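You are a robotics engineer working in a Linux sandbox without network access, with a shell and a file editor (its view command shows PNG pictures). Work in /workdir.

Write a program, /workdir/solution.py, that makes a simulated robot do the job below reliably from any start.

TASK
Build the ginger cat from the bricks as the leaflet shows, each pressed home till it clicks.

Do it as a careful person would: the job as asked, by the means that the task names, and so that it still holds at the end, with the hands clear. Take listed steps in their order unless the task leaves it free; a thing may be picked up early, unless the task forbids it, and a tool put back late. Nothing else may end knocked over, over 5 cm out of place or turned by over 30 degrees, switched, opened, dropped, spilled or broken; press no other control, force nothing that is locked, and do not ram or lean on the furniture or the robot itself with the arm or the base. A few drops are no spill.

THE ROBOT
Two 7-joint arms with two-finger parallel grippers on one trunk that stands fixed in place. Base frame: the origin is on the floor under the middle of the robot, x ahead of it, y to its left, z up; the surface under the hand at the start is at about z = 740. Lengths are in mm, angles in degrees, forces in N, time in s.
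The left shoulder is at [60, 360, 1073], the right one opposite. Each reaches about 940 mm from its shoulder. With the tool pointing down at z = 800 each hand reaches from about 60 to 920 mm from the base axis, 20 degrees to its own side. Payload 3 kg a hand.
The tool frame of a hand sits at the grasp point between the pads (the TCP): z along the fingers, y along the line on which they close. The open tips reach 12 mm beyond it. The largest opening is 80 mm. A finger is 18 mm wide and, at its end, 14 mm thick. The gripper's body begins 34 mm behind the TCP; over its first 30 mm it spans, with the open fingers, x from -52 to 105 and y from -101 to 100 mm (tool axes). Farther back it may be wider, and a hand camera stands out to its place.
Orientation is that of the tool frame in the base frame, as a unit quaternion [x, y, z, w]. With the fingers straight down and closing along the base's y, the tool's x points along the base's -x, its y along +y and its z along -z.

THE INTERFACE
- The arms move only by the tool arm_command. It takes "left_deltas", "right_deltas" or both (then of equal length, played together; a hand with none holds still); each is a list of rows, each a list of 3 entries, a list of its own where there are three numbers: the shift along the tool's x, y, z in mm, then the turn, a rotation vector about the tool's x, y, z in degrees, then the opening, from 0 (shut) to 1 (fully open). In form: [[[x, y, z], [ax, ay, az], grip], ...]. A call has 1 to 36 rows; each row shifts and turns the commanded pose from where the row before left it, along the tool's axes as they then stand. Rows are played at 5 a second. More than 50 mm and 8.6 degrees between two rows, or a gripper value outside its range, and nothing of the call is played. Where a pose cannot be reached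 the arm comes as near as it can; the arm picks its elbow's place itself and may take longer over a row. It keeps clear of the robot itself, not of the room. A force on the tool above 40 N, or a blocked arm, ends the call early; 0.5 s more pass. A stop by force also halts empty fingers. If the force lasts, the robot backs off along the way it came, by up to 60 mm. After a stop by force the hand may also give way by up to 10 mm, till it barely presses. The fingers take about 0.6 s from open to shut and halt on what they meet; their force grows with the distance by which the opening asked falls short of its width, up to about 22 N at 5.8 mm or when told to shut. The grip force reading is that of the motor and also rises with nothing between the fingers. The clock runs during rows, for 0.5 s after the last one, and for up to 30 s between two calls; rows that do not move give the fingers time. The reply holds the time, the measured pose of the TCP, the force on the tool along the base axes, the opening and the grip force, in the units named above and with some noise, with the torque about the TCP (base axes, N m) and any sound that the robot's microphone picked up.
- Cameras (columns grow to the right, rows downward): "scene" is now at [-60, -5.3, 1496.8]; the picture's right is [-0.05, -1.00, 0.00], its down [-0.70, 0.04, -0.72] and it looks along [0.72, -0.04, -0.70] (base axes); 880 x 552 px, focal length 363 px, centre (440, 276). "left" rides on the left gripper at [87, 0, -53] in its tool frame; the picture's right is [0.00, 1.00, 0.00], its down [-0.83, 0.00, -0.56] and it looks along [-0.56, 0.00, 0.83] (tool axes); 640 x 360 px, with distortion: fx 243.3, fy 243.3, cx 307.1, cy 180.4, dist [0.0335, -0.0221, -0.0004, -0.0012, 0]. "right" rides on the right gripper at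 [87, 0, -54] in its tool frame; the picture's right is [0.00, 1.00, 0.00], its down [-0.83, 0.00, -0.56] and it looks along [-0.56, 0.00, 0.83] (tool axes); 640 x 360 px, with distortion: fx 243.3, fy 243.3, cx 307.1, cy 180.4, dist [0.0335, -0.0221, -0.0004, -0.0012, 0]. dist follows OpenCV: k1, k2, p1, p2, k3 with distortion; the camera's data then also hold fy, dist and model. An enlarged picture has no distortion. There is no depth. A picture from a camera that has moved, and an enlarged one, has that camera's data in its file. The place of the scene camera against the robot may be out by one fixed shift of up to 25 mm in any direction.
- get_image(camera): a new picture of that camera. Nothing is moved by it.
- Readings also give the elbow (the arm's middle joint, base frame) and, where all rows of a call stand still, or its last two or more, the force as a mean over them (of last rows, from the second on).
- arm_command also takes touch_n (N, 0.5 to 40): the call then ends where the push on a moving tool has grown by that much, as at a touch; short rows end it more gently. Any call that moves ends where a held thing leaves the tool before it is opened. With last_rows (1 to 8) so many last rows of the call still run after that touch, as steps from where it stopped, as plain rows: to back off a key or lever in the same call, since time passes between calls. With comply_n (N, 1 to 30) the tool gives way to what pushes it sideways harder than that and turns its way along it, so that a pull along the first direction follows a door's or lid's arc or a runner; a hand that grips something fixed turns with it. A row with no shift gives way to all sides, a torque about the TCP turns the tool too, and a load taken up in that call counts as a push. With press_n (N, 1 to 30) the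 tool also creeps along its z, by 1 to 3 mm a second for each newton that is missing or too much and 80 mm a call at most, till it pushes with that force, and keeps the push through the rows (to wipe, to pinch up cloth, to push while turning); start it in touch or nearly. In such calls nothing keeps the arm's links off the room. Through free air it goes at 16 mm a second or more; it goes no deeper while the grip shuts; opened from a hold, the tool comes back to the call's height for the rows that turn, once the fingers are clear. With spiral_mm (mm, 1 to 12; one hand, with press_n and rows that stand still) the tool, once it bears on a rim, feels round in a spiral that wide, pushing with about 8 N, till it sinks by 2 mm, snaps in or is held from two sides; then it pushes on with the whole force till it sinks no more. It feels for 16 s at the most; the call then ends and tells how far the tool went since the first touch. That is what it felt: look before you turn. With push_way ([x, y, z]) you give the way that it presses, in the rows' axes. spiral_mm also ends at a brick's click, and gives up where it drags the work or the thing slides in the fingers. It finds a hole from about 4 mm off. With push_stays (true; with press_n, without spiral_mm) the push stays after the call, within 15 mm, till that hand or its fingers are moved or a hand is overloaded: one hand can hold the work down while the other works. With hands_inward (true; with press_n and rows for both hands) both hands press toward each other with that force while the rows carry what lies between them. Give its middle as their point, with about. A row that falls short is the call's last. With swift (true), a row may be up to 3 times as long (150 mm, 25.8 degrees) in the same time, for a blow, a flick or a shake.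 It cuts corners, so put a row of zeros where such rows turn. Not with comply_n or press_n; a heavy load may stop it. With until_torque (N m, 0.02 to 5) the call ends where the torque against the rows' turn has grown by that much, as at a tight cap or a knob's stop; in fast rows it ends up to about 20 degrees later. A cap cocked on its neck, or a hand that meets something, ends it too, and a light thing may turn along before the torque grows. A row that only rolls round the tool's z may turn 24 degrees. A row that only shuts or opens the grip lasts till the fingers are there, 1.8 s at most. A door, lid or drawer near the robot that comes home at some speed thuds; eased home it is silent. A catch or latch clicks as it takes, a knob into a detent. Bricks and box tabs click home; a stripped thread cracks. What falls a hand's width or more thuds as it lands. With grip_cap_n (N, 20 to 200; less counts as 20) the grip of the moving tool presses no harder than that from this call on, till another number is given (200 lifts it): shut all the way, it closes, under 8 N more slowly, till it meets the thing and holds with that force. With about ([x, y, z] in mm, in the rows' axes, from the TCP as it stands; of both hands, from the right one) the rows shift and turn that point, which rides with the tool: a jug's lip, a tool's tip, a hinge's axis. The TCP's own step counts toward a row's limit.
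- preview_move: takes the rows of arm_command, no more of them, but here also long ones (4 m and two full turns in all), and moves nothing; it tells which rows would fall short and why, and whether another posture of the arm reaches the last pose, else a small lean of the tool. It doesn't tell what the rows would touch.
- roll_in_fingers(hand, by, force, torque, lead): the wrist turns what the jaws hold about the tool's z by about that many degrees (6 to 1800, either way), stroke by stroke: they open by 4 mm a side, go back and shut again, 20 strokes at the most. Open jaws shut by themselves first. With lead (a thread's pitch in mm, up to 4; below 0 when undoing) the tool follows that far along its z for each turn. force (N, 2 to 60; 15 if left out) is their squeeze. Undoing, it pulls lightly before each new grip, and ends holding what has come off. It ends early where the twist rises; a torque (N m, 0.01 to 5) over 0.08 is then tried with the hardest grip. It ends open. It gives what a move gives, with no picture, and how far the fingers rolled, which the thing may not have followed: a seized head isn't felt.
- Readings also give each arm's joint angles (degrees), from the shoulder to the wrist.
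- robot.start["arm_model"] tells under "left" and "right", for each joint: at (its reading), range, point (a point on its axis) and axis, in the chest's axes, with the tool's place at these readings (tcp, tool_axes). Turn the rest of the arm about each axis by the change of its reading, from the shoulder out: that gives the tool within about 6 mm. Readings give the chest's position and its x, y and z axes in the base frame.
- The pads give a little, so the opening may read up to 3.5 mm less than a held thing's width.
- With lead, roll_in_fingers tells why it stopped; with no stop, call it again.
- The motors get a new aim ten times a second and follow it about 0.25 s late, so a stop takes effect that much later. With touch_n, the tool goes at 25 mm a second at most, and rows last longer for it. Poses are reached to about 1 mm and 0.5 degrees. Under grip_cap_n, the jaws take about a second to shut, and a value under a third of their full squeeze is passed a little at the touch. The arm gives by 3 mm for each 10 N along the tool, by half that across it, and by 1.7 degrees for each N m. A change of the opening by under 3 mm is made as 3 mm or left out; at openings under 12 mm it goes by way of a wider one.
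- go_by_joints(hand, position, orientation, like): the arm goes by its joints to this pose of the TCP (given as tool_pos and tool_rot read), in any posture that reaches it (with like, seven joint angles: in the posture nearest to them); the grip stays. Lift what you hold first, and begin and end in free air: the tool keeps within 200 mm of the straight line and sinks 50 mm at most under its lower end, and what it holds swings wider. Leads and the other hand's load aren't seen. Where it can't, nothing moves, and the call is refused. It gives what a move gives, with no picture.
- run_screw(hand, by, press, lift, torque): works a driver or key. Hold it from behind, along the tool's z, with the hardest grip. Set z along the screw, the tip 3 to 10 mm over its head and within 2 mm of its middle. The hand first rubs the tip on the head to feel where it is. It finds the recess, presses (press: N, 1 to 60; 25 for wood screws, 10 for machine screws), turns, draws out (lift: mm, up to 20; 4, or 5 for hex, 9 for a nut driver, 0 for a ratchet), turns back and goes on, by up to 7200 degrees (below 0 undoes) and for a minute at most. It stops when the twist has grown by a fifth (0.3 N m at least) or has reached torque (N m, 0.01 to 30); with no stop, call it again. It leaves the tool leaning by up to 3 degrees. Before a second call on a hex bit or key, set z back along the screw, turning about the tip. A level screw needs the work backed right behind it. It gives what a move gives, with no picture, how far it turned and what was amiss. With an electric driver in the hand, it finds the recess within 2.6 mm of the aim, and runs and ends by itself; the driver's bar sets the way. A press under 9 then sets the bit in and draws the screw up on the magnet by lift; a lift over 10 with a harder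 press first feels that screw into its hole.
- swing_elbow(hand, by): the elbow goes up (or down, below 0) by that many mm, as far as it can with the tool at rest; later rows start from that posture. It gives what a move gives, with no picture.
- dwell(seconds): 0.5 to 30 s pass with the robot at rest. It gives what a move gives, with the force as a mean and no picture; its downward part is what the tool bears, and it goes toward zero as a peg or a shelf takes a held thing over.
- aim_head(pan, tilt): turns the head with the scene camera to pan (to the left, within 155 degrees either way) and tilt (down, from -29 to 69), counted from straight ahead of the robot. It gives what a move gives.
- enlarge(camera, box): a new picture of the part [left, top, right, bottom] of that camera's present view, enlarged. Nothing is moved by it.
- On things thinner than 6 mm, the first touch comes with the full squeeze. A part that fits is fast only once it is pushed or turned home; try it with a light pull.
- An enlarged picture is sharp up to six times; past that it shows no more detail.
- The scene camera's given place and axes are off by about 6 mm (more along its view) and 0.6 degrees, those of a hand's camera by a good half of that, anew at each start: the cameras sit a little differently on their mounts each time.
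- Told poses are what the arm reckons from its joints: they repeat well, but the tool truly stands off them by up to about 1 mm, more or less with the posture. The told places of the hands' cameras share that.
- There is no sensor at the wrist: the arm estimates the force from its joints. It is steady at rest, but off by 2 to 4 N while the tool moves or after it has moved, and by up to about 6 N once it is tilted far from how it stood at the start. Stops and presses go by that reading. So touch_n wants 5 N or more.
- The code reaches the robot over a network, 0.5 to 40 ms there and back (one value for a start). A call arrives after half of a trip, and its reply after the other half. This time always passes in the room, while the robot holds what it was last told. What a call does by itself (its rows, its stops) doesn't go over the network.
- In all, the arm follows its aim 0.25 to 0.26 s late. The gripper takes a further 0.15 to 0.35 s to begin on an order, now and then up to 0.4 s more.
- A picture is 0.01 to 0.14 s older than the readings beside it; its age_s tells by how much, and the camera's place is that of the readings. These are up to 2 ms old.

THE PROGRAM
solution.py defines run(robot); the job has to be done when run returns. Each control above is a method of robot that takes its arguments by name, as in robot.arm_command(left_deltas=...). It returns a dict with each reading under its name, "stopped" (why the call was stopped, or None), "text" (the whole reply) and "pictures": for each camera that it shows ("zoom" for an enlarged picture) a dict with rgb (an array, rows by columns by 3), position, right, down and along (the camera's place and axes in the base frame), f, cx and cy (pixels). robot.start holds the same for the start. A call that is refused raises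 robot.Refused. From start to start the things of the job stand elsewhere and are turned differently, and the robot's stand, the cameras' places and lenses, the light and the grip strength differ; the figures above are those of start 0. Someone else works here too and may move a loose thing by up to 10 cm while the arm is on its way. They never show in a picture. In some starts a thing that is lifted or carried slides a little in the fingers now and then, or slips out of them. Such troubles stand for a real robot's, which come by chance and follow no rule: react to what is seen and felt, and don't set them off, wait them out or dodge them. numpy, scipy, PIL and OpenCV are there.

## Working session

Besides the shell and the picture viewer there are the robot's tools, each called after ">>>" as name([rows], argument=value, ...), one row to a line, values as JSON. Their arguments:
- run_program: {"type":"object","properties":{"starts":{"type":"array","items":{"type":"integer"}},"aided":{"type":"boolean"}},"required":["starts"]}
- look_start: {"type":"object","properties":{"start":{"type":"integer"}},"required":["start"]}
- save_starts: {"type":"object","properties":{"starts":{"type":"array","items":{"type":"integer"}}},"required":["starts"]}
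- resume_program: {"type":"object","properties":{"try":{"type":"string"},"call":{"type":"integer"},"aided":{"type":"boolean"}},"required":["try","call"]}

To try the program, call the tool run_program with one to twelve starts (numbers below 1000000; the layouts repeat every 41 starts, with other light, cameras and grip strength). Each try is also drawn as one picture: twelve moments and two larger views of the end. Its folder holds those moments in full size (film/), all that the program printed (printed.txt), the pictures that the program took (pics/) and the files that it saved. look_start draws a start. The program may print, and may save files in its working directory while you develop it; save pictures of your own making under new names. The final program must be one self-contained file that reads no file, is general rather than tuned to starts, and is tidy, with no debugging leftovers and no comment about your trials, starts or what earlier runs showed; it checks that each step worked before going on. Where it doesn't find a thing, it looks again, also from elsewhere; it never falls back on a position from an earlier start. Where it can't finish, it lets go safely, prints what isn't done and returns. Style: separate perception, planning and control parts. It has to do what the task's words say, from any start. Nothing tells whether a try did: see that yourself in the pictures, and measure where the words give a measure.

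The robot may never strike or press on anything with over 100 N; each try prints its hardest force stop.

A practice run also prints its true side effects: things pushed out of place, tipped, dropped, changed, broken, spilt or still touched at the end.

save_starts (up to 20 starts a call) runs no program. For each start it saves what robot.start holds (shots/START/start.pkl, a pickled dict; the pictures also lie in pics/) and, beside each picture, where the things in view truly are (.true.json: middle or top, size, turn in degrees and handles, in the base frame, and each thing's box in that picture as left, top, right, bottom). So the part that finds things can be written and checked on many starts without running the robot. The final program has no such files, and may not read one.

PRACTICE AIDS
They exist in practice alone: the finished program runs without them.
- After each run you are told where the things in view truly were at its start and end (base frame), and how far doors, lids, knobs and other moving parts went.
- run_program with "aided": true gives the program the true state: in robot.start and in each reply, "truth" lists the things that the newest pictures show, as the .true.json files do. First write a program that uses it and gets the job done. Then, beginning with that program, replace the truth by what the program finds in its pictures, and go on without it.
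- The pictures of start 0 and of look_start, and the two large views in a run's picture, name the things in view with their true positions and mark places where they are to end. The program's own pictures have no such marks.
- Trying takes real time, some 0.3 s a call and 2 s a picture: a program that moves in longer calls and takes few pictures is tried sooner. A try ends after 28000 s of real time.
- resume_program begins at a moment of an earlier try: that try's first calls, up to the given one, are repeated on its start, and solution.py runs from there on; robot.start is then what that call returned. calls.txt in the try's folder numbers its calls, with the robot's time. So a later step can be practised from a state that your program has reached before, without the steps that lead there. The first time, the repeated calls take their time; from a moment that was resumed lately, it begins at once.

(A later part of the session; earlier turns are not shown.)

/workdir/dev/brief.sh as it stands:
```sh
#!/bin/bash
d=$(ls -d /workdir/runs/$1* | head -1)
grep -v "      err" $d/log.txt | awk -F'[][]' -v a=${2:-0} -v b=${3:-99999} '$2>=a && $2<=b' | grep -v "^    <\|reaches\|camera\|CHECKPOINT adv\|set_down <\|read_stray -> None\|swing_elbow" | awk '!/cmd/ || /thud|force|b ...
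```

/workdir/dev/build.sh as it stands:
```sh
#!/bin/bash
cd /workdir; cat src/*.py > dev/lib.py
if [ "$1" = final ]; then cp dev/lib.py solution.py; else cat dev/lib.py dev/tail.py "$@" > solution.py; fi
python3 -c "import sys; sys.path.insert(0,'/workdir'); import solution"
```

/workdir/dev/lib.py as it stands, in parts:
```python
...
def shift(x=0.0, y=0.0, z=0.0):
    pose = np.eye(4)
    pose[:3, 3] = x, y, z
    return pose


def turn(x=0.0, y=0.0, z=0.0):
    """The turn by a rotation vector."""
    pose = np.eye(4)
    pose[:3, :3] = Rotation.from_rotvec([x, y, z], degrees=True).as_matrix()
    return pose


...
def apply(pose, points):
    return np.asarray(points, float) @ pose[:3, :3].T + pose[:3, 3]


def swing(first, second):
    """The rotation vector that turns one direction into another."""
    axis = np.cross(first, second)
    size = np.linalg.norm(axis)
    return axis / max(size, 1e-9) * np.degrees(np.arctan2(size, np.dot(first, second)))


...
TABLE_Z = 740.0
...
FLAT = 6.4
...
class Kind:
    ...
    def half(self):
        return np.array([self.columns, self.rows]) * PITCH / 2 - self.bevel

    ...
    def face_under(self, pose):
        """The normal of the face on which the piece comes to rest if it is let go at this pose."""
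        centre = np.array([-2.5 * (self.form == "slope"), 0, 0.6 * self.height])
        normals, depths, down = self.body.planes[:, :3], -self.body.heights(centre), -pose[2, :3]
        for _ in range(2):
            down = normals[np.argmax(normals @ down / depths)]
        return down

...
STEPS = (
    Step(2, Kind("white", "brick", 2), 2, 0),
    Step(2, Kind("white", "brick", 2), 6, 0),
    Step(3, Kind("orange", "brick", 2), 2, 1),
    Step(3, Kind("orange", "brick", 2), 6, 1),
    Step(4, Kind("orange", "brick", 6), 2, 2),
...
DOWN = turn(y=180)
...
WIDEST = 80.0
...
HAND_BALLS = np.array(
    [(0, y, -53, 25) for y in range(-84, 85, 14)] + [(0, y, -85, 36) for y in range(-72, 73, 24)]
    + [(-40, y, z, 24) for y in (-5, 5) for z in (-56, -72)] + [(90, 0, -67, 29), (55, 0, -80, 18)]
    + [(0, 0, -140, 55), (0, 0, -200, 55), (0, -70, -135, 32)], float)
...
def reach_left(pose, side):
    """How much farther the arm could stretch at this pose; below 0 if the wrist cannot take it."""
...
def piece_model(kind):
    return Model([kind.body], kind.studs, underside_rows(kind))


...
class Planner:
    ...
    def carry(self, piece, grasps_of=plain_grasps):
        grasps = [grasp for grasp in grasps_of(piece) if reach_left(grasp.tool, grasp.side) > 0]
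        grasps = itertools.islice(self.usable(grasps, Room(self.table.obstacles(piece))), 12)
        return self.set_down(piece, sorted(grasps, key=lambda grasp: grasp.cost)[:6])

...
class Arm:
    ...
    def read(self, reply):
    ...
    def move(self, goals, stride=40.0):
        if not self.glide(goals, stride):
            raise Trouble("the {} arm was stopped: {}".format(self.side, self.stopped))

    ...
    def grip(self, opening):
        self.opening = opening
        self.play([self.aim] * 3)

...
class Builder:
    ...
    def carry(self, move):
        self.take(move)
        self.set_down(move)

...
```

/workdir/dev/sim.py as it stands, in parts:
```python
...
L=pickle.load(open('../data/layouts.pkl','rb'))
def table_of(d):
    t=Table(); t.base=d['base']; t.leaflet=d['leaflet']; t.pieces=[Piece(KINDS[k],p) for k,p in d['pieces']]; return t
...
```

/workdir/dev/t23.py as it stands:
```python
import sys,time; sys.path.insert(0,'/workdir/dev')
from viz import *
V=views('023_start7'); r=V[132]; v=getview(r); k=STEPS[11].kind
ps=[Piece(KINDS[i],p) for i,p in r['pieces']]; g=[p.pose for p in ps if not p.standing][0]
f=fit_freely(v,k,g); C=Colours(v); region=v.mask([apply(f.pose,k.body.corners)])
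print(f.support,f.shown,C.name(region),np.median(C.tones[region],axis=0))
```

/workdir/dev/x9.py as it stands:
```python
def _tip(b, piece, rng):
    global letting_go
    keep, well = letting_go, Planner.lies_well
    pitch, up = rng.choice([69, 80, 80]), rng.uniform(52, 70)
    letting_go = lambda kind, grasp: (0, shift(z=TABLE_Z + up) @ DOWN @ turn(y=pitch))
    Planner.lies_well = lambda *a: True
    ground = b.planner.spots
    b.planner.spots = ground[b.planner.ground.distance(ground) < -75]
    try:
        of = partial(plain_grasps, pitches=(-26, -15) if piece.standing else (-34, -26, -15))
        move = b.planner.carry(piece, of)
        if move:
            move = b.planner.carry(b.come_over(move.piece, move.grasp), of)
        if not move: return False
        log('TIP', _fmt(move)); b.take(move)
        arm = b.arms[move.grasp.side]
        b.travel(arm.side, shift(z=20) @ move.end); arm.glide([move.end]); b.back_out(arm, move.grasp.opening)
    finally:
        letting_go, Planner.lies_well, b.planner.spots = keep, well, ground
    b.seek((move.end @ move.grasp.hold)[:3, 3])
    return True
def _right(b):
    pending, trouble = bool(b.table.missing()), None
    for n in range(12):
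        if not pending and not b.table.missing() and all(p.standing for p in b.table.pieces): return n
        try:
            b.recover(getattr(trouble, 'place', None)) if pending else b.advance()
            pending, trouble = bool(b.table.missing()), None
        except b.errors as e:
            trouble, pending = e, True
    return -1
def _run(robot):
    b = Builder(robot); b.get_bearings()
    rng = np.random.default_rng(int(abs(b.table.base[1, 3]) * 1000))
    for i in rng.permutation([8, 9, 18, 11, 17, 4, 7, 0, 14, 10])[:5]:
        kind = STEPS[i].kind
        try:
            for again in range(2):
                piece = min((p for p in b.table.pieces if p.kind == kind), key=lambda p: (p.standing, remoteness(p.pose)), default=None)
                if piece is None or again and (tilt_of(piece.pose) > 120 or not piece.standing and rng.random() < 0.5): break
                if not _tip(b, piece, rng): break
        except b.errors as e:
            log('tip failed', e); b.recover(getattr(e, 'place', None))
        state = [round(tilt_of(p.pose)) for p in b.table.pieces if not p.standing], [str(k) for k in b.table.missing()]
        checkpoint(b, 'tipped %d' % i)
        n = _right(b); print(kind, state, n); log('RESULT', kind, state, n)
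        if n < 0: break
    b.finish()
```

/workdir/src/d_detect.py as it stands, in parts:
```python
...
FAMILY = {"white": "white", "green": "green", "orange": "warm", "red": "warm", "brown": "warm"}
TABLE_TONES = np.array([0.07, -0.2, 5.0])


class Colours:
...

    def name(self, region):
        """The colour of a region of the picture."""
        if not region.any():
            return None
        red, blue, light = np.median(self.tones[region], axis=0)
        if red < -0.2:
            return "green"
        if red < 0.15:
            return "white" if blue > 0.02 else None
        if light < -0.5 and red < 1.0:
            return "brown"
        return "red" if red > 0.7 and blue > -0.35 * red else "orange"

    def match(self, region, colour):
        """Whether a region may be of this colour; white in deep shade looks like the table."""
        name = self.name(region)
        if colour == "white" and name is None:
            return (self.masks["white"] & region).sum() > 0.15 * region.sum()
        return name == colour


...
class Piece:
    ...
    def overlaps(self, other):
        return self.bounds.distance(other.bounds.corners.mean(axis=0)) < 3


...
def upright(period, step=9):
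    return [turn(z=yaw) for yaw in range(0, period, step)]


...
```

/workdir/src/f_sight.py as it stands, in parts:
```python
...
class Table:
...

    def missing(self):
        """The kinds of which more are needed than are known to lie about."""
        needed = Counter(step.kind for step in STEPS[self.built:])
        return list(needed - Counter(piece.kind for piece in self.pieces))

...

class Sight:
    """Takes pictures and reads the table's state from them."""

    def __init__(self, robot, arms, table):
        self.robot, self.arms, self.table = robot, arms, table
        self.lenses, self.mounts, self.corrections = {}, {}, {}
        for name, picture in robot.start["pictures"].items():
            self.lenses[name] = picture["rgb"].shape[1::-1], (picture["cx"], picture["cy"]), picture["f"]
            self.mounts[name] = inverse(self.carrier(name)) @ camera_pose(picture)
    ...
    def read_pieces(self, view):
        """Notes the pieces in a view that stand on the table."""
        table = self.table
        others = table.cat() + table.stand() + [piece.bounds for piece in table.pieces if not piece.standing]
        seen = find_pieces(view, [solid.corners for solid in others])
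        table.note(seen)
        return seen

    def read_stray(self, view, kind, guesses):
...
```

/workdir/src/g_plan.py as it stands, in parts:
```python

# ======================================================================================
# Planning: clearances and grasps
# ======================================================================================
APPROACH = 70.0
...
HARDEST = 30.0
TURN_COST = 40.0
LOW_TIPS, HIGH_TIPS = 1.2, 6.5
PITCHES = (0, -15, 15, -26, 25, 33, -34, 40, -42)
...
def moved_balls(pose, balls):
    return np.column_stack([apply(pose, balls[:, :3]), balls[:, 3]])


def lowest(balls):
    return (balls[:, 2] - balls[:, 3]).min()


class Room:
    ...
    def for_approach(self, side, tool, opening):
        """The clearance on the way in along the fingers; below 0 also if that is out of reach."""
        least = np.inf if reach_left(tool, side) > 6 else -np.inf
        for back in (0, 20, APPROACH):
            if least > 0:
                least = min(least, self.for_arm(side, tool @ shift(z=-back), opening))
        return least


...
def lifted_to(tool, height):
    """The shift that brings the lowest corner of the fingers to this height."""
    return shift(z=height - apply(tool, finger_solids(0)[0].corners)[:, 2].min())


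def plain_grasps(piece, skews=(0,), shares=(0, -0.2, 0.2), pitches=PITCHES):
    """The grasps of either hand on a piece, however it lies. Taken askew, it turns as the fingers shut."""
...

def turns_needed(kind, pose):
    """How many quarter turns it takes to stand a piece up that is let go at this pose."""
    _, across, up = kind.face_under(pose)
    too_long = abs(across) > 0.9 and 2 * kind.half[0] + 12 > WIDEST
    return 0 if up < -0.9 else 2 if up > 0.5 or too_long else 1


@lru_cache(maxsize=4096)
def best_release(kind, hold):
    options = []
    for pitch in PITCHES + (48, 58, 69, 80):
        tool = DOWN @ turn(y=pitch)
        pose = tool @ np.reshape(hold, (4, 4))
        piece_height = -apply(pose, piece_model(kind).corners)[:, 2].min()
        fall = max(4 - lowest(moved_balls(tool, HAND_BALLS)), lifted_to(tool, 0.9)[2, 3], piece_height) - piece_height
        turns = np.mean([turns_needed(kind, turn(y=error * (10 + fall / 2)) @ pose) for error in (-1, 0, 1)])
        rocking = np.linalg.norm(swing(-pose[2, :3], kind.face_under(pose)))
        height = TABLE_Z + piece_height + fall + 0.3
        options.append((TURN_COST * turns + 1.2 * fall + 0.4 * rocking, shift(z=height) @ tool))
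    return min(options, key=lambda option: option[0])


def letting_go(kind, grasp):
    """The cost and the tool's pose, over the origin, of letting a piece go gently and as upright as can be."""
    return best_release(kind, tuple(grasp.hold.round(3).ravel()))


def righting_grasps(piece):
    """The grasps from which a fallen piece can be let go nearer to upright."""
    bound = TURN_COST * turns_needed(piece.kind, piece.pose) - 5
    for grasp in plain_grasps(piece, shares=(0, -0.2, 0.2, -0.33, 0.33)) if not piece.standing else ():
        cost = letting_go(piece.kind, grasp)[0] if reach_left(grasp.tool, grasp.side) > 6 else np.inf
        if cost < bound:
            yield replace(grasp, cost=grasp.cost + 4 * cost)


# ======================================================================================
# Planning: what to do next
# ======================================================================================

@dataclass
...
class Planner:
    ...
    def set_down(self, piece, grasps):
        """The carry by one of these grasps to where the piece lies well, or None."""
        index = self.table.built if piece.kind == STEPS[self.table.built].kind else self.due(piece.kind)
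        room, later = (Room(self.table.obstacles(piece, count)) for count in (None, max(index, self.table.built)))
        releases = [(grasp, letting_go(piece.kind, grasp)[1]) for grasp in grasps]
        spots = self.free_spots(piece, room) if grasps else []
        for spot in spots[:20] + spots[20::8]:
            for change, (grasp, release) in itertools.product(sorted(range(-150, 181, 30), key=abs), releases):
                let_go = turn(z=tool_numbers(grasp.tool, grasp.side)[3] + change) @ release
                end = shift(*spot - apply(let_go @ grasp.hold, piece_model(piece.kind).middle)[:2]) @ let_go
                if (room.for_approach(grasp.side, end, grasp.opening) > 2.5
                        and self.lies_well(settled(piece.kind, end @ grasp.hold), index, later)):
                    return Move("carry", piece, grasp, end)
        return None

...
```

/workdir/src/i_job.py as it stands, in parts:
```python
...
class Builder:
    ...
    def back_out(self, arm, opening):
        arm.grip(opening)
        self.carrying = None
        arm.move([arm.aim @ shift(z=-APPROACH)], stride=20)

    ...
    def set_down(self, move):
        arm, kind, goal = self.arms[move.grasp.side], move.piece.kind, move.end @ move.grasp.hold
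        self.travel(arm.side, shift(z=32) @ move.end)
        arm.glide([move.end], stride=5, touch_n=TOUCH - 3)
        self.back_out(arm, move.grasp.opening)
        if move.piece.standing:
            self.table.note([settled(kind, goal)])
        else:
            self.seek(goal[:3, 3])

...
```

View /tmp/m.png

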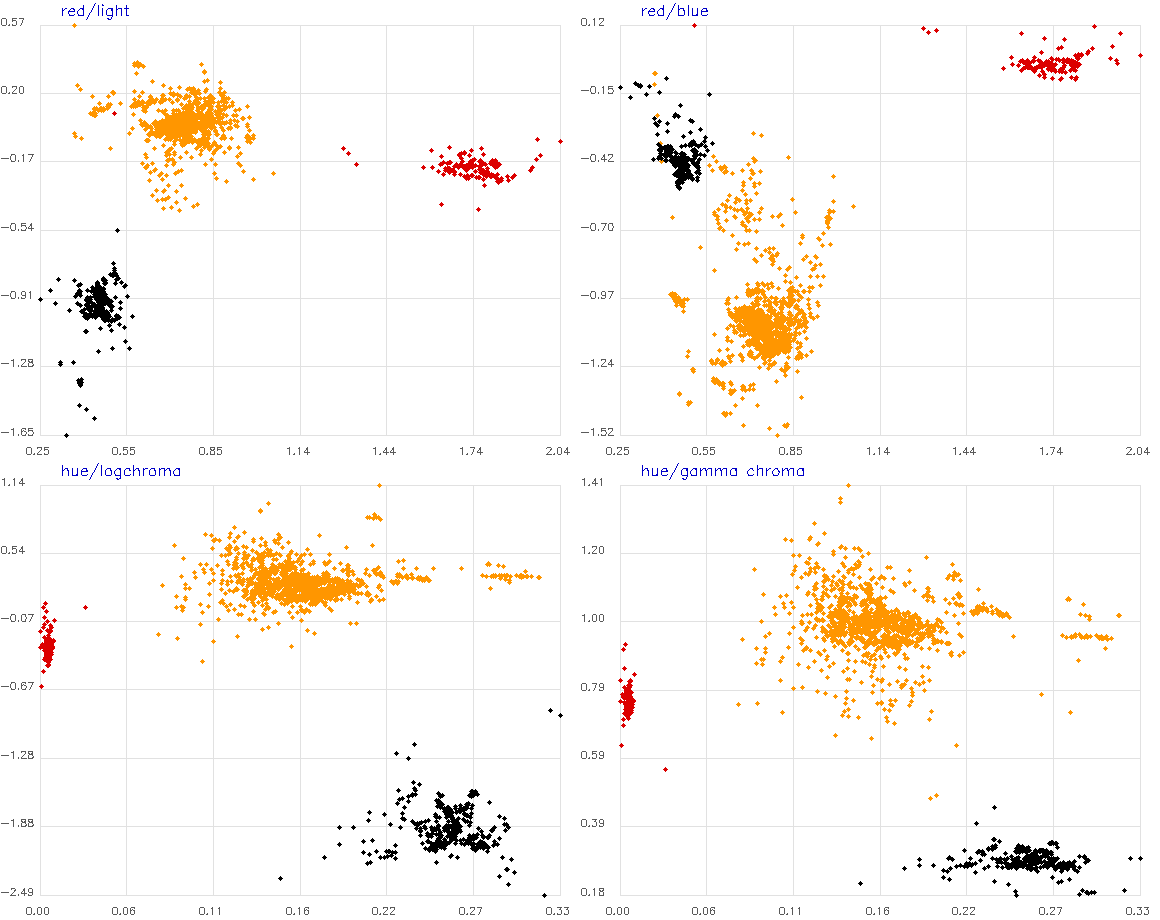

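```bash
cd /workdir; python3 - <<'E'
def sub(path, old, new, count=1):
    s=open(path).read(); assert old in s, (path, old[:60]); open(path,'w').write(s.replace(old,new,count))
def between(path, first, last, new):
    s=open(path).read(); a=s.index(first); b=s.index(last,a) if last else len(s); open(path,'w').write(s[:a]+new+s[b:])
between('src/d_detect.py','    def name(self, region):','    def match(','''    def name(self, region):
        """The colour of a region. The warm ones are told by differences of light, which glare leaves as they are."""
        if not region.any():
            return None
        redness, blueness, light = self.tones[region].T
        if np.median(redness) < -0.2:
            return "green"
        if np.median(redness) < 0.15:
            return "white" if np.median(blueness) > 0.02 else None
        red, green, blue = TABLE_LIGHT[:, None] * np.exp(2.2 * (light + [0 * light, -redness, blueness - redness]))
        chroma = np.maximum(red - blue, 1e-3)
        if np.median((green - blue) / chroma) < 0.055:
            return "red"
        return "orange" if np.percentile(chroma, 75) > 0.52 else "brown"

''')
sub('src/d_detect.py','TABLE_TONES = np.array([0.07, -0.2, 5.0])\n','TABLE_TONES = np.array([0.07, -0.2, 5.0])\nTABLE_LIGHT = np.array([1.0, 0.88, 0.62])\n')
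between('src/f_sight.py','    def missing(self):','class Sight:','''    def shortfall(self):
        """For each kind, how many more are needed than are known to lie about."""
        needed = Counter(step.kind for step in STEPS[self.built:])
        needed.subtract(piece.kind for piece in self.pieces)
        return needed

    def missing(self):
        return list(+self.shortfall())

    def credit(self, piece, shortfall):
        """How far a reading is believed: more if it is well seen, less if its kind is one too many."""
        return piece.support + (shortfall[piece.kind] > 0)

    def note(self, seen):
        """Takes in pieces that were just seen. Of two kinds read at one place, the likelier one stays."""
        for piece in seen:
            rivals = [old for old in self.pieces if piece.overlaps(old)]
            self.pieces = [old for old in self.pieces if old not in rivals]
            shortfall = self.shortfall()
            stronger = [old for old in rivals
                        if old.kind != piece.kind and self.credit(old, shortfall) > self.credit(piece, shortfall)]
            self.pieces += rivals if stronger else [piece]


''')
sub('src/f_sight.py','''        table.note(seen)
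        return seen
''','''        table.note(seen)
        return [piece for piece in seen if piece in table.pieces]
''')
# planning
sub('src/g_plan.py','TURN_COST = 40.0\n','')
sub('src/g_plan.py','''        least = np.inf if reach_left(tool, side) > 6 else -np.inf
        for back in (0, 20, APPROACH):''','''        least = np.inf if min(reach_left(tool @ shift(z=-back), side) for back in (0, APPROACH)) > 6 else -np.inf
        for back in (0, 20, APPROACH):''')
between('src/g_plan.py','def turns_needed(','# ======================================================================================\n# Planning: what','''def turns_needed(kind, pose):
    """How many turns it takes to stand a piece up that is let go at this pose.

    A flat one does not stay on its edge, and the longest cannot be taken by its ends.
    """
    _, across, up = kind.face_under(pose)
    awkward = kind.height == FLAT or abs(across) > 0.9 and 2 * kind.half[0] + 12 > WIDEST
    return 0 if up < -0.9 else 2 if up > 0.5 or awkward else 1


@dataclass
class Release:
    """A way to let a piece go: the tool's pose over the origin, and the turns still needed on average."""
    tool: np.ndarray
    turns: float
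    cost: float


@lru_cache(maxsize=4096)
def releases(kind, hold):
    options = []
    for pitch in PITCHES + (48, 58, 69, 80, 90):
        tool = DOWN @ turn(y=pitch)
        pose = tool @ np.reshape(hold, (4, 4))
        touching = -apply(pose, piece_model(kind).corners)[:, 2].min()
        height = max(4 - lowest(moved_balls(tool, HAND_BALLS)), lifted_to(tool, 0.9)[2, 3], touching)
        fall, rocking = height - touching, np.linalg.norm(swing(-pose[2, :3], kind.face_under(pose)))
        turns = np.mean([turns_needed(kind, turn(y=error * (10 + fall / 4)) @ pose) for error in (-1, 0, 1)])
        options.append(Release(shift(z=TABLE_Z + height + 0.3) @ tool, turns, 70 * turns + 1.5 * fall + 0.4 * rocking))
    return options


def letting_go(kind, grasp):
    """The way to let a piece go from this grasp: gently, and as near to upright as can be."""
    return min(releases(kind, tuple(grasp.hold.round(3).ravel())), key=lambda release: release.cost)


def righting_grasps(piece):
    """The grasps from which a fallen piece can be let go nearer to upright."""
    for grasp in () if piece.standing else plain_grasps(piece, shares=(0, -0.2, 0.2, -0.33, 0.33)):
        release = reach_left(grasp.tool, grasp.side) > 6 and letting_go(piece.kind, grasp)
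        if release and release.turns < turns_needed(piece.kind, piece.pose) - 0.5:
            yield replace(grasp, cost=grasp.cost + 4 * release.cost)


''')
sub('src/g_plan.py','''        releases = [(grasp, letting_go(piece.kind, grasp)[1]) for grasp in grasps]
''','''        ways = [(grasp, letting_go(piece.kind, grasp).tool) for grasp in grasps]
''')
sub('src/g_plan.py','key=abs), releases):','key=abs), ways):')
sub('src/g_plan.py','def releases(kind, hold):\n','def releases(kind, hold):\n    """The ways to let go of a piece that is held so; the hand\'s body stays over the table."""\n')
sub('src/i_job.py','''        self.back_out(arm, move.grasp.opening)
        if move.piece.standing:''','''        arm.grip(move.grasp.opening)
        self.carrying = None
        arm.move([shift(z=50) @ arm.aim], stride=15)
        if move.piece.standing:''')
E
dev/build.sh; python3 dev/t23.py; cd dev; OMP_NUM_THREADS=1 timeout 500 python3 t22.py 2;  OMP_NUM_THREADS=1 python3 sim.py | cut -c1-20 | tr '\n' ';'
```

```text
0.8184965787226123 1.0 brown [ 0.35 -0.18 -0.4 ]
brick 2 down [ 885. -284.] r 40>-26 tilt 114 fall 0 n1 1.3s | r -26>48 tilt 16 fall 0 n0 0.1s
brick 2 side [ 840. -498.] r -26>48 tilt 16 fall 0 n0 0.6s
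brick 2 end [ 795. -245.] r -15>48 tilt 27 fall 0 n0 0.1s
brick 6 down [ 859. -468.] r -26>90 tilt 64 fall 0 n0 0.3s
brick 6 side [ 899. -304.] push 0.6s | r -15>69 tilt 90 fall 0 n1 0.9s | r -34>48 tilt 8 fall 0 n0 0.1s
brick 6 end [ 891. -499.] r -26>-34 tilt 82 fall 0 n1 0.3s | r -0>-42 tilt 48 fall 0 n0 0.1s
brick 3 down [747.  87.] l -15>69 tilt 96 fall 4 n1 1.4s | l -15>48 tilt 27 fall 0 n0 0.1s
brick 3 side [645. 150.] r -26>48 tilt 16 fall 0 n0 1.0s
brick 3 end [754.  12.] l -34>48 tilt 8 fall 0 n0 0.7s
plate 2 down [ 640. -357.] r -26>69 tilt 85 fall 19 n2 1.1s | r -26>40 tilt 24 fall 0 n0 0.1s
plate 2 side [ 601. -197.] r -26>40 tilt 24 fall 0 n0 0.4s
plate 2 end [ 754. -297.] r -26>40 tilt 24 fall 0 n0 0.6s
tile 2 down [ 916. -293.] r -26>69 tilt 85 fall 19 n2 1.0s | r -26>40 tilt 24 fall 0 n0 0.1s
tile 2 side [ 842. -425.] r -0>40 tilt 50 fall 0 n0 0.4s
tile 2 end [ 898. -337.] r 15>15 tilt 90 fall 0 n2 0.4s | r -15>40 tilt 35 fall 1 n0 0.1s
brick 4 down [609. 248.] l -26>80 tilt 74 fall 4 n1 1.9s | l -26>48 tilt 16 fall 0 n0 0.1s
brick 4 side [847.  12.] push 1.5s | l -26>48 tilt 16 fall 0 n0 0.2s
brick 4 end [657. 271.] l -34>48 tilt 8 fall 0 n0 1.0s
brick 1 down [725. 164.] l -26>58 tilt 96 fall 3 n1 1.5s | l -0>48 tilt 42 fall 1 n0 0.2s
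brick 1 side [901. 111.] push 0.5s | l -26>48 tilt 16 fall 0 n0 0.1s
brick 1 end [853.  90.] l 15>15 tilt 90 fall 0 n1 1.7s | r -26>48 tilt 16 fall 0 n0 0.1s
plate 4 down [584. 296.] l -26>90 tilt 64 fall 22 n0 0.4s
plate 4 side [590. 194.] l -26>40 tilt 24 fall 0 n0 0.9s
plate 4 end [905. 178.] l 25>25 tilt 90 fall 0 n2 0.8s | l -34>40 tilt 16 fall 0 n0 0.1s
slope 2 down [ 636. -405.] r -26>48 tilt 106 fall 0 n1 1.4s | r -26>48 tilt 16 fall 0 n0 0.1s
slope 2 side [ 695. -253.] r -15>-15 tilt 90 fall 0 n1 1.2s | r 25>80 tilt 35 fall 34 n0 0.1s
slope 2 end [750. 232.] l -26>80 tilt 36 fall 30 n0 0.4s
slope 2 end2 [578. 270.] l -26>40 tilt 24 fall 0 n0 0.3s
slope 2 slant [693.  39.] l -26>80 tilt 36 fall 30 n0 0.1s
0 20 0.9s 0.1s 7 3:c;1 20 3.0s 1.1s 10 0:;2 19 0.9s 0.1s 9 3:c;3 5 0.8s 0.6s 3 3:ca;4 20 1.7s 0.7s 9 0:c;5 20 2.2s 0.8s 9 3:c;6 20 0.9s 0.1s 7 0:c;7 20 0.8s 0.1s 7 3:c;8 20 1.8s 0.6s 12 0:;9 20 1.5s 0.6s 9 0:c;10 19 1.8s 0.6s 10 0;11 20 1.5s 0.5s 10 0;13 20 0.8s 0.1s 7 3:;14 20 1.7s 0.8s 9 3:;15 20 0.8s 0.1s 6 0:;
```

```bash
cd /workdir; sed -i 's/70 \* turns + 1.5 \* fall/100 * turns + 1.5 * fall/' src/g_plan.py; dev/build.sh; cd dev; OMP_NUM_THREADS=1 python3 sim.py 2 3 10 | cut -c1-600; cat > t26.py <<'E'
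from sim import *
for s,k in ((2,18),(3,5),(10,18)):
    t=table_of(L[s]); print([(p.pose[:2,3].round()) for p in t.pieces if p.kind==STEPS[k].kind])
E
python3 t26.py
```

```text
2 19 1.0s 0.1s 9 3:carry(orange 2x2 brick l 0 103mm) 4:carry(orange 2x6 brick r -15 261mm) 7:carry(orange 2x3 brick l 0 53mm) 10:carry(white 2x4 brick l 0 121mm) 12:carry(orange 2x2 brick l 15 202mm) 16:carry(white 1x2 brick l 0 28mm) 17:carry(orange 2x4 plate l 0 195mm) 18:carry(orange 2x2 slope l 0 146mm) FAIL no orange 2x2 slope is in sight
3 5 0.7s 0.5s 3 3:carry(orange 2x2 brick l 0 175mm) 4:push(orange 2x6 brick r 25 30mm) FAIL no white 2x2 brick is in sight
10 19 1.8s 0.6s 10 0:carry*(orange 2x3 brick l 33 296mm) 0:push*(orange 2x6 brick r 15 20mm) 3:carry(orange 2x2 brick l 0 170mm) 10:carry(white 2x4 brick l 0 107mm) 11:carry(brown 1x2 brick r 0 4mm) 12:carry(orange 2x2 brick l -15 129mm) 16:carry(white 1x2 brick l 0 94mm) 17:carry(orange 2x4 plate l 25 235mm) 18:carry(orange 2x2 slope l 0 248mm) FAIL no orange 2x2 slope is in sight
[array([783., 198.])]
[array([ 715., -391.]), array([ 729., -238.])]
[array([852., 283.])]
```

```bash
cd /workdir; python3 - <<'E'
s=open('dev/x9.py').read()
s=s.replace("rng.choice([69, 80, 80]), rng.uniform(52, 70)","rng.choice([58, 69, 80]), rng.uniform(68, 85)")
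s=s.replace("lambda kind, grasp: (0, shift(z=TABLE_Z + up) @ DOWN @ turn(y=pitch))","lambda kind, grasp: Release(shift(z=TABLE_Z + up) @ DOWN @ turn(y=pitch), 0, 0)")
s=s.replace("of = partial(plain_grasps, pitches=(-26, -15) if piece.standing else (-34, -26, -15))","""of = partial(plain_grasps, pitches=(-26, -15) if piece.standing else (-34, -26, -15))
        if not b.planner.carry(piece, of):
            of = plain_grasps; pitch = 90""")
s=s.replace("b.back_out(arm, move.grasp.opening)","arm.grip(move.grasp.opening); b.carrying = None; arm.move([shift(z=40) @ arm.aim])")
s=s.replace("rng.permutation([8, 9, 18, 11, 17, 4, 7, 0, 14, 10])[:5]","list(rng.permutation([8, 9, 17]))[:2] + [18, 4] + list(rng.permutation([7, 0, 10]))[:1]")
s=s.replace("for again in range(2):","for again in range(3):").replace("for n in range(12):","for n in range(8):")
open('dev/x9.py','w').write(s)
E
dev/build.sh dev/x9.py
```

```text
(no output)
```

>>> run_program(starts=[9,11,13,14])

```text
start 9: the program ran to its end; ended at 1395 s after 753 calls; force stops 0; side effects: none; picture: runs/024_start9/film.png
truly, at the start (base frame, mm): green base plate middle [749.0, -135.0, 745.0], turned -111.0 degrees; white two-by-two brick middle [696.0, -268.0, 752.0], turned 93.0 degrees; white two-by-two brick middle [735.0, -409.0, 752.0], turned -87.0 degrees; orange two-by-two brick middle [616.0, -489.0, 752.0], turned -86.0 degrees; orange two-by-two brick middle [858.0, 128.0, 752.0], turned -91.0 degrees; orange two-by-six brick middle [878.0, -314.0, 752.0], turned 103.0 degrees; orange two-by-three brick middle [677.0, 6.0, 752.0], turned -76.0 degrees; brown two-by-two brick middle [900.0, -203.0, 752.0], turned -104.0 degrees; white two-by-two brick middle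 [603.0, -348.0, 752.0], turned 70.0 degrees; orange two-by-two building tile middle [576.0, -265.0, 743.0], turned 80.0 degrees; red two-by-two building plate middle [636.0, -250.0, 745.0], turned -118.0 degrees; brown one-by-two brick middle [747.0, -269.0, 752.0], turned -70.0 degrees; white two-by-four brick middle [730.0, 176.0, 752.0], turned -104.0 degrees; orange one-by-two brick middle [637.0, 79.0, 752.0], turned -98.0 degrees; orange two-by-two brick middle [798.0, 129.0, 752.0], turned 100.0 degrees; green one-by-two brick middle [673.0, 84.0, 752.0], turned -97.0 degrees
truly, at the end (base frame, mm): green base plate middle [749.0, -135.0, 745.0], turned -111.0 degrees; white two-by-two brick middle [696.0, -267.0, 752.0], turned 94.0 degrees; white two-by-two brick middle [735.0, -409.0, 752.0], turned -87.0 degrees; orange two-by-two brick middle [616.0, -489.0, 752.0], turned -86.0 degrees; orange two-by-two brick middle [858.0, 128.0, 752.0], turned -91.0 degrees; orange two-by-six brick middle [878.0, -314.0, 752.0], turned 103.0 degrees; orange two-by-three brick middle [677.0, 6.0, 752.0], turned -76.0 degrees; brown two-by-two brick middle [900.0, -203.0, 752.0], turned -104.0 degrees; white two-by-two brick middle [603.0, -348.0, 752.0], turned 70.0 degrees; orange two-by-two building tile middle [661.0, -400.0, 743.0], turned 159.0 degrees; red two-by-two building plate middle [636.0, -250.0, 745.0], turned -118.0 degrees; brown one-by-two brick middle [753.0, -264.0, 752.0], turned -71.0 degrees; white two-by-four brick middle [730.0, 176.0, 752.0], turned -104.0 degrees; orange one-by-two brick middle [637.0, 79.0, 752.0], turned -98.0 degrees; orange two-by-two brick middle [798.0, 129.0, 752.0], turned 100.0 degrees; green one-by-two brick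 middle [673.0, 84.0, 752.0], turned -97.0 degrees
orange 2x4 plate ([], []) 0
orange 2x2 tile ([90], []) 1
orange 2x2 slope ([49], []) -1

start 11: the program ran to its end; ended at 329 s after 175 calls; force stops 0; side effects: none; picture: runs/024_start11/film.png
truly, at the start (base frame, mm): green base plate middle [718.0, -129.0, 745.0], turned -75.0 degrees; white two-by-two brick middle [729.0, -266.0, 752.0], turned 81.0 degrees; white two-by-two brick middle [750.0, -388.0, 752.0], turned -110.0 degrees; orange two-by-two brick middle [703.0, -457.0, 752.0], turned -111.0 degrees; orange two-by-two brick middle [898.0, 91.0, 752.0], turned -116.0 degrees; orange two-by-six brick middle [898.0, -242.0, 752.0], turned 60.0 degrees; orange two-by-three brick middle [839.0, 84.0, 752.0], turned -79.0 degrees; brown two-by-two brick middle [802.0, -258.0, 752.0], turned -103.0 degrees; white two-by-two brick middle [616.0, -324.0, 752.0], turned 57.0 degrees; orange two-by-two building tile middle [668.0, -397.0, 743.0], turned 97.0 degrees; red two-by-two building plate middle [733.0, -334.0, 745.0], turned -101.0 degrees; brown one-by-two brick middle [619.0, -257.0, 752.0], turned -83.0 degrees; white two-by-four brick middle [718.0, 174.0, 752.0], turned -94.0 degrees; orange one-by-two brick middle [714.0, 95.0, 752.0], turned -58.0 degrees; orange two-by-two brick middle [773.0, 40.0, 752.0], turned 98.0 degrees; green one-by-two brick middle [649.0, 127.0, 752.0], turned -123.0 degrees
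truly, at the end (base frame, mm): green base plate middle [718.0, -129.0, 745.0], turned -75.0 degrees; white two-by-two brick middle [729.0, -266.0, 752.0], turned 81.0 degrees; white two-by-two brick middle [750.0, -388.0, 752.0], turned -110.0 degrees; orange two-by-two brick middle [703.0, -457.0, 752.0], turned -111.0 degrees; orange two-by-two brick middle [898.0, 91.0, 752.0], turned -116.0 degrees; orange two-by-six brick middle [898.0, -242.0, 752.0], turned 60.0 degrees; orange two-by-three brick middle [839.0, 84.0, 752.0], turned -79.0 degrees; brown two-by-two brick middle [802.0, -258.0, 752.0], turned -103.0 degrees; white two-by-two brick middle [616.0, -324.0, 752.0], turned 57.0 degrees; orange two-by-two building tile middle [668.0, -397.0, 743.0], turned 97.0 degrees; red two-by-two building plate middle [696.0, -364.0, 745.0], turned -164.0 degrees; brown one-by-two brick middle [619.0, -257.0, 752.0], turned -83.0 degrees; white two-by-four brick middle [718.0, 174.0, 752.0], turned -94.0 degrees; orange one-by-two brick middle [714.0, 95.0, 752.0], turned -58.0 degrees; orange two-by-two brick middle [773.0, 40.0, 752.0], turned 98.0 degrees; green one-by-two brick middle [649.0, 127.0, 752.0], turned -123.0 degrees
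red 2x2 plate ([180], []) -1

start 13: the program ran to its end; ended at 1015 s after 543 calls; force stops 0; side effects: none; picture: runs/024_start13/film.png
truly, at the start (base frame, mm): green base plate middle [740.0, -62.0, 745.0], turned -84.0 degrees; white two-by-two brick middle [713.0, -210.0, 752.0], turned 121.0 degrees; white two-by-two brick middle [718.0, -431.0, 752.0], turned -94.0 degrees; orange two-by-two brick middle [585.0, -358.0, 752.0], turned -67.0 degrees; orange two-by-two brick middle [748.0, 105.0, 752.0], turned -92.0 degrees; orange two-by-six brick middle [814.0, -361.0, 752.0], turned 115.0 degrees; orange two-by-three brick middle [603.0, 75.0, 752.0], turned -85.0 degrees; brown two-by-two brick middle [832.0, -243.0, 752.0], turned -95.0 degrees; white two-by-two brick middle [603.0, -206.0, 752.0], turned 123.0 degrees; orange two-by-two building tile middle [647.0, -394.0, 743.0], turned 60.0 degrees; red two-by-two building plate middle [775.0, -257.0, 745.0], turned -101.0 degrees; brown one-by-two brick middle [654.0, -253.0, 752.0], turned -92.0 degrees; white two-by-four brick middle [847.0, 92.0, 752.0], turned -103.0 degrees; orange one-by-two brick middle [574.0, -38.0, 752.0], turned -93.0 degrees; orange two-by-two brick middle [826.0, 177.0, 752.0], turned 117.0 degrees; green one-by-two brick middle [609.0, 136.0, 752.0], turned -80.0 degrees
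truly, at the end (base frame, mm): green base plate middle [740.0, -62.0, 745.0], turned -84.0 degrees; white two-by-two brick middle [713.0, -210.0, 752.0], turned 121.0 degrees; white two-by-two brick middle [718.0, -431.0, 752.0], turned -94.0 degrees; orange two-by-two brick middle [585.0, -358.0, 752.0], turned -67.0 degrees; orange two-by-two brick middle [748.0, 105.0, 752.0], turned -92.0 degrees; orange two-by-six brick middle [814.0, -361.0, 752.0], turned 115.0 degrees; orange two-by-three brick middle [603.0, 75.0, 752.0], turned -85.0 degrees; brown two-by-two brick middle [832.0, -243.0, 752.0], turned -95.0 degrees; white two-by-two brick middle [603.0, -206.0, 752.0], turned 123.0 degrees; orange two-by-two building tile middle [704.0, -348.0, 743.0], turned 32.0 degrees; red two-by-two building plate middle [775.0, -257.0, 745.0], turned -101.0 degrees; brown one-by-two brick middle [654.0, -252.0, 752.0], turned -91.0 degrees; white two-by-four brick middle [847.0, 92.0, 752.0], turned -103.0 degrees; orange one-by-two brick middle [574.0, -38.0, 752.0], turned -93.0 degrees; orange two-by-two brick middle [826.0, 177.0, 752.0], turned 117.0 degrees; green one-by-two brick middle [609.0, 136.0, 752.0], turned -80.0 degrees
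orange 2x4 plate ([180], []) 1
orange 2x2 tile ([], []) 0
orange 2x2 slope ([], ['orange 2x2 slope']) -1

start 14: the program ran to its end; ended at 373 s after 201 calls; force stops 0; side effects: none; picture: runs/024_start14/film.png
truly, at the start (base frame, mm): green base plate middle [788.0, -127.0, 745.0], turned -72.0 degrees; white two-by-two brick middle [682.0, -213.0, 752.0], turned 101.0 degrees; white two-by-two brick middle [795.0, -364.0, 752.0], turned -95.0 degrees; orange two-by-two brick middle [596.0, -346.0, 752.0], turned -76.0 degrees; orange two-by-two brick middle [785.0, -1.0, 752.0], turned -85.0 degrees; orange two-by-six brick middle [853.0, -356.0, 752.0], turned 86.0 degrees; orange two-by-three brick middle [615.0, -42.0, 752.0], turned -70.0 degrees; brown two-by-two brick middle [781.0, -305.0, 752.0], turned -99.0 degrees; white two-by-two brick middle [719.0, -275.0, 752.0], turned 97.0 degrees; orange two-by-two building tile middle [701.0, -447.0, 743.0], turned 78.0 degrees; red two-by-two building plate middle [615.0, -248.0, 745.0], turned -109.0 degrees; brown one-by-two brick middle [652.0, -160.0, 752.0], turned -103.0 degrees; white two-by-four brick middle [861.0, 174.0, 752.0], turned -63.0 degrees; orange one-by-two brick middle [599.0, 61.0, 752.0], turned -123.0 degrees; orange two-by-two brick middle [701.0, 197.0, 752.0], turned 105.0 degrees; green one-by-two brick middle [709.0, 71.0, 752.0], turned -90.0 degrees
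truly, at the end (base frame, mm): green base plate middle [788.0, -127.0, 745.0], turned -72.0 degrees; white two-by-two brick middle [671.0, -67.0, 752.0], turned 101.0 degrees; white two-by-two brick middle [795.0, -364.0, 752.0], turned -95.0 degrees; orange two-by-two brick middle [596.0, -346.0, 752.0], turned -76.0 degrees; orange two-by-two brick middle [785.0, -1.0, 752.0], turned -85.0 degrees; orange two-by-six brick middle [853.0, -356.0, 752.0], turned 86.0 degrees; orange two-by-three brick middle [615.0, -42.0, 752.0], turned -70.0 degrees; brown two-by-two brick middle [781.0, -305.0, 752.0], turned -99.0 degrees; white two-by-two brick middle [712.0, -242.0, 752.0], turned -76.0 degrees; orange two-by-two building tile middle [695.0, -309.0, 743.0], turned 90.0 degrees; red two-by-two building plate middle [615.0, -248.0, 745.0], turned -109.0 degrees; brown one-by-two brick middle [652.0, -160.0, 752.0], turned -103.0 degrees; white two-by-four brick middle [861.0, 174.0, 752.0], turned -63.0 degrees; orange one-by-two brick middle [599.0, 61.0, 752.0], turned -123.0 degrees; orange two-by-two brick middle [701.0, 197.0, 752.0], turned 105.0 degrees; green one-by-two brick middle [709.0, 71.0, 752.0], turned -90.0 degrees
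orange 2x4 plate ([180], []) 3
orange 2x2 tile ([], []) 0
orange 2x2 slope ([128], []) 1
orange 2x6 brick ([], []) 0
white 2x2 brick ([90], []) 1
```

```bash
cd /workdir; sed -i "s/; s\/(\[0-9\])\\\\.\[0-9\]+\/\\\\1\/g/; s\/([0-9][0-9])\\\\.[0-9]*\/\\\\1\/g/" dev/brief.sh; dev/brief.sh 024_start11 32 | grep -v "look_at_piece\|seek" | cut -c1-170; dev/brief.sh 024_start9 75 175 | cut -c1-170
```

```text
[34] TIP <carry <red 2x2 plate [733 -335 740 78 0. -0. ] 0.85> <grasp right [733 -334 755 -101 -14 2.87] open 44 cost 10> end [792 -333 824 -101 67 -13]>
[47] read_stray -> <red 2x2 plate [792 -342 750 79 -0. 0. ] 0.89>
[47] CHECKPOINT tipped 8
[50] read_stray -> <red 2x2 plate [792 -342 750 79 0. 0. ] 0.88>
[50] carry <carry <red 2x2 plate [792 -342 750 79 0. 0. ] 0.88> <grasp right [790 -342 756 -10 -4.54 -25 ] open 38 cost 671> end [822 -349 797 -100 78 -13]>
[63] read_stray -> <red 2x2 plate [833 -294 750 169 -0. 0. ] 0.86>
[66] read_stray -> <red 2x2 plate [833 -293 750 170 0. 0. ] 0.89>
[66] carry <carry <red 2x2 plate [833 -293 750 170 0. 0. ] 0.89> <grasp right [831 -305 756 80 25 -4.32] open 44 cost 603> end [822 -352 797 -99 78 -13]>
[80] read_stray -> <red 2x2 plate [830 -304 750 -9.2 0. -0. ] 0.87>
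[83] read_stray -> <red 2x2 plate [831 -304 750 -99 -0. 0. ] 0.88>
[83] carry <carry <red 2x2 plate [831 -304 750 -99 -0. 0. ] 0.88> <grasp right [829 -315 756 80 25 -4.14] open 44 cost 603> end [822 -352 797 -99 78 -12]>
[97] read_stray -> <red 2x2 plate [831 -307 750 172 0. 0. ] 0.87>
[100] read_stray -> <red 2x2 plate [831 -307 750 -6.74 -0. -0. ] 0.88>
[100] carry <carry <red 2x2 plate [831 -307 750 -6.74 -0. -0. ] 0.88> <grasp right [829 -319 756 83 25 -3.05] open 44 cost 603> end [807 -352 797 -96 79 -9.39]>
[113] read_stray -> <red 2x2 plate [814 -310 750 175 0. 0. ] 0.87>
[116] read_stray -> <red 2x2 plate [814 -310 750 84 -0. -0. ] 0.90>
[116] carry <carry <red 2x2 plate [814 -310 750 84 -0. -0. ] 0.90> <grasp right [815 -299 756 -95 -25 2.28] open 44 cost 603> end [808 -337 797 -95 79 -7.01]>
[128] read_stray -> <red 2x2 plate [812 -294 750 85 0. 0. ] 0.87>
[131] read_stray -> <red 2x2 plate [812 -293 750 -94 -0. 0. ] 0.88>
[131] carry <carry <red 2x2 plate [812 -293 750 -94 -0. 0. ] 0.88> <grasp right [811 -305 756 85 25 -1.97] open 44 cost 603> end [698 -311 797 115 -72 -34]>
[144] read_stray -> <red 2x2 plate [722 -357 750 -153 -0. -0. ] 0.87>
[147] read_stray -> <red 2x2 plate [721 -357 750 -63 -0. -0. ] 0.91>
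[147] carry <carry <red 2x2 plate [721 -357 750 -63 -0. -0. ] 0.91> <grasp right [726 -367 756 116 23 11] open 44 cost 609> end [698 -311 797 116 -71 -35]>
[159] read_stray -> <red 2x2 plate [708 -365 750 45 0. 0. ] 0.89>
[162] read_stray -> <red 2x2 plate [707 -365 750 45 0. 0. ] 0.89>
[162] carry <carry <red 2x2 plate [707 -365 750 45 0. 0. ] 0.89> <grasp right [716 -374 756 135 18 18] open 38 cost 618> end [685 -325 797 105 -77 -21 ]>
[174] read_stray -> <red 2x2 plate [697 -364 750 -164 -0. -0. ] 0.88>
[174] RESULT red 2x2 plate ([180], []) -1
[76] look_at_piece -> <orange 2x2 tile [698 -416 740 17 0. -0. ] 0.90>
[76] TIP <carry <orange 2x2 tile [698 -416 740 17 0. -0. ] 0.90> <grasp right [697 -416 755 17 4.48 -14] open 44 cost 10> end [694 -328 824 77 -78 17 ]>
[85] seek [690 -343 825 ]
[89] read_stray -> <orange 2x2 tile [687 -335 755 -86 -57 0. ] 0.83>
[89] CHECKPOINT tipped 9
[92] read_stray -> <orange 2x2 tile [687 -334 755 39 -57 0. ] 0.90>
[92] look_at_piece -> <orange 2x2 tile [687 -334 755 39 -57 0. ] 0.90>
[92] carry <carry <orange 2x2 tile [687 -334 755 39 -57 0. ] 0.90> <grasp right [684 -340 764 69 24 -9.27] open 44 cost 69> end [664 -394 756 69 -37 14]>
[101] seek [662 -399 746]
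[103] RESULT orange 2x2 tile ([90], []) 1
[106] look_at_piece -> <orange 2x2 slope [791 -389 740 73 0. 0. ] 0.79>
[106] TIP <carry <orange 2x2 slope [791 -389 740 73 0. 0. ] 0.79> <grasp right [793 -384 755 73 14 -4.22] open 44 cost 14> end [707 -336 813 73 -66 19]>
[115] seek [703 -351 817]
[119] read_stray -> <orange 2x2 slope [718 -268 752 110 7.43 42] 0.72>
[119] CHECKPOINT tipped 18
[121] look_at_piece -> None
[121] TROUBLE the orange 2x2 slope is no longer there [718 -268 752]
[121] recover [718 -268 752]
[121] seek [718 -268 752]
[136] follow_base scene [0. 0. 0. 0. 0. -0.]
[143] survey 19 leaflet [1052 -41 740 2.24 -0. -0. ] 
[143] seek [841 -210 740 ]
[151] seek [646 -210 740 ]
[164] seek [841 -5.76 740 ]
[170] seek [646 -5.76 740 ]
```

```bash
cd /workdir; dev/brief.sh 024_start13 32 150 | cut -c1-170
```

```text
[34] look_at_piece -> <orange 2x4 plate [784 249 740 77 0. -0. ] 0.86>
[34] TIP <carry <orange 2x4 plate [784 249 740 77 0. -0. ] 0.86> <grasp left [784 248 755 77 14 -3.34] open 44 cost 10> end [679 101 821 77 -78 17]>
[43] seek [676 86 821]
[48] read_stray -> <orange 2x4 plate [701 118 750 44 0. 0. ] 0.90>
[48] CHECKPOINT tipped 17
[52] read_stray -> <orange 2x4 plate [701 116 750 -135 -0. -0. ] 0.92>
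[52] look_at_piece -> <orange 2x4 plate [701 116 750 -135 -0. -0. ] 0.92>
[52] carry <carry <orange 2x4 plate [701 116 750 -135 -0. -0. ] 0.92> <grasp left [685 101 755 44 10 -10] open 44 cost 515> end [621 -54 808 -135 62 -64]>
[62] seek [628 -47 788 ]
[65] RESULT orange 2x4 plate ([180], []) 1
[68] look_at_piece -> <orange 2x2 tile [645 -393 740 59 -0. -0. ] 0.88>
[68] TIP <carry <orange 2x2 tile [645 -393 740 59 -0. -0. ] 0.88> <grasp right [646 -394 755 149 7.51 12] open 44 cost 10> end [686 -333 808 119 -59 -34]>
[77] seek [694 -346 806]
[82] look_at_piece -> <orange 2x2 tile [702 -363 740 28 0. -0. ] 0.86>
[82] TIP <carry <orange 2x2 tile [702 -363 740 28 0. -0. ] 0.86> <grasp right [702 -364 755 118 13 7.1 ] open 44 cost 10> end [701 -332 819 118 -60 -32]>
[91] seek [709 -346 816]
[96] look_at_piece -> <orange 2x2 tile [693 -319 746 28 -0. 0. ] 0.87>
[96] TIP <carry <orange 2x2 tile [693 -319 746 28 -0. 0. ] 0.87> <grasp right [694 -319 755 118 13 7.13] open 44 cost 10> end [686 -317 821 118 -60 -32]>
[105] seek [691 -325 819]
[107] CHECKPOINT tipped 9
[107] RESULT orange 2x2 tile ([], []) 0
[112] look_at_piece -> <orange 2x2 slope [696 209 740 78 -0. -0. ] 0.82>
[112] TIP <carry <orange 2x2 slope [696 209 740 78 -0. -0. ] 0.82> <grasp left [696 208 755 78 14 -3.04] open 44 cost 10> end [678 94 814 78 -56 11]>
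[121] seek [675 80 809]
[139] look_at_piece -> <orange 2x2 slope [729 -492 740 65 0. 0. ] 0.82>
[139] TIP <carry <orange 2x2 slope [729 -492 740 65 0. 0. ] 0.82> <grasp right [730 -492 755 155 6.26 13] open 44 cost 10> end [660 -310 817 125 -56 -39 ]>
[148] seek [669 -323 814]
```

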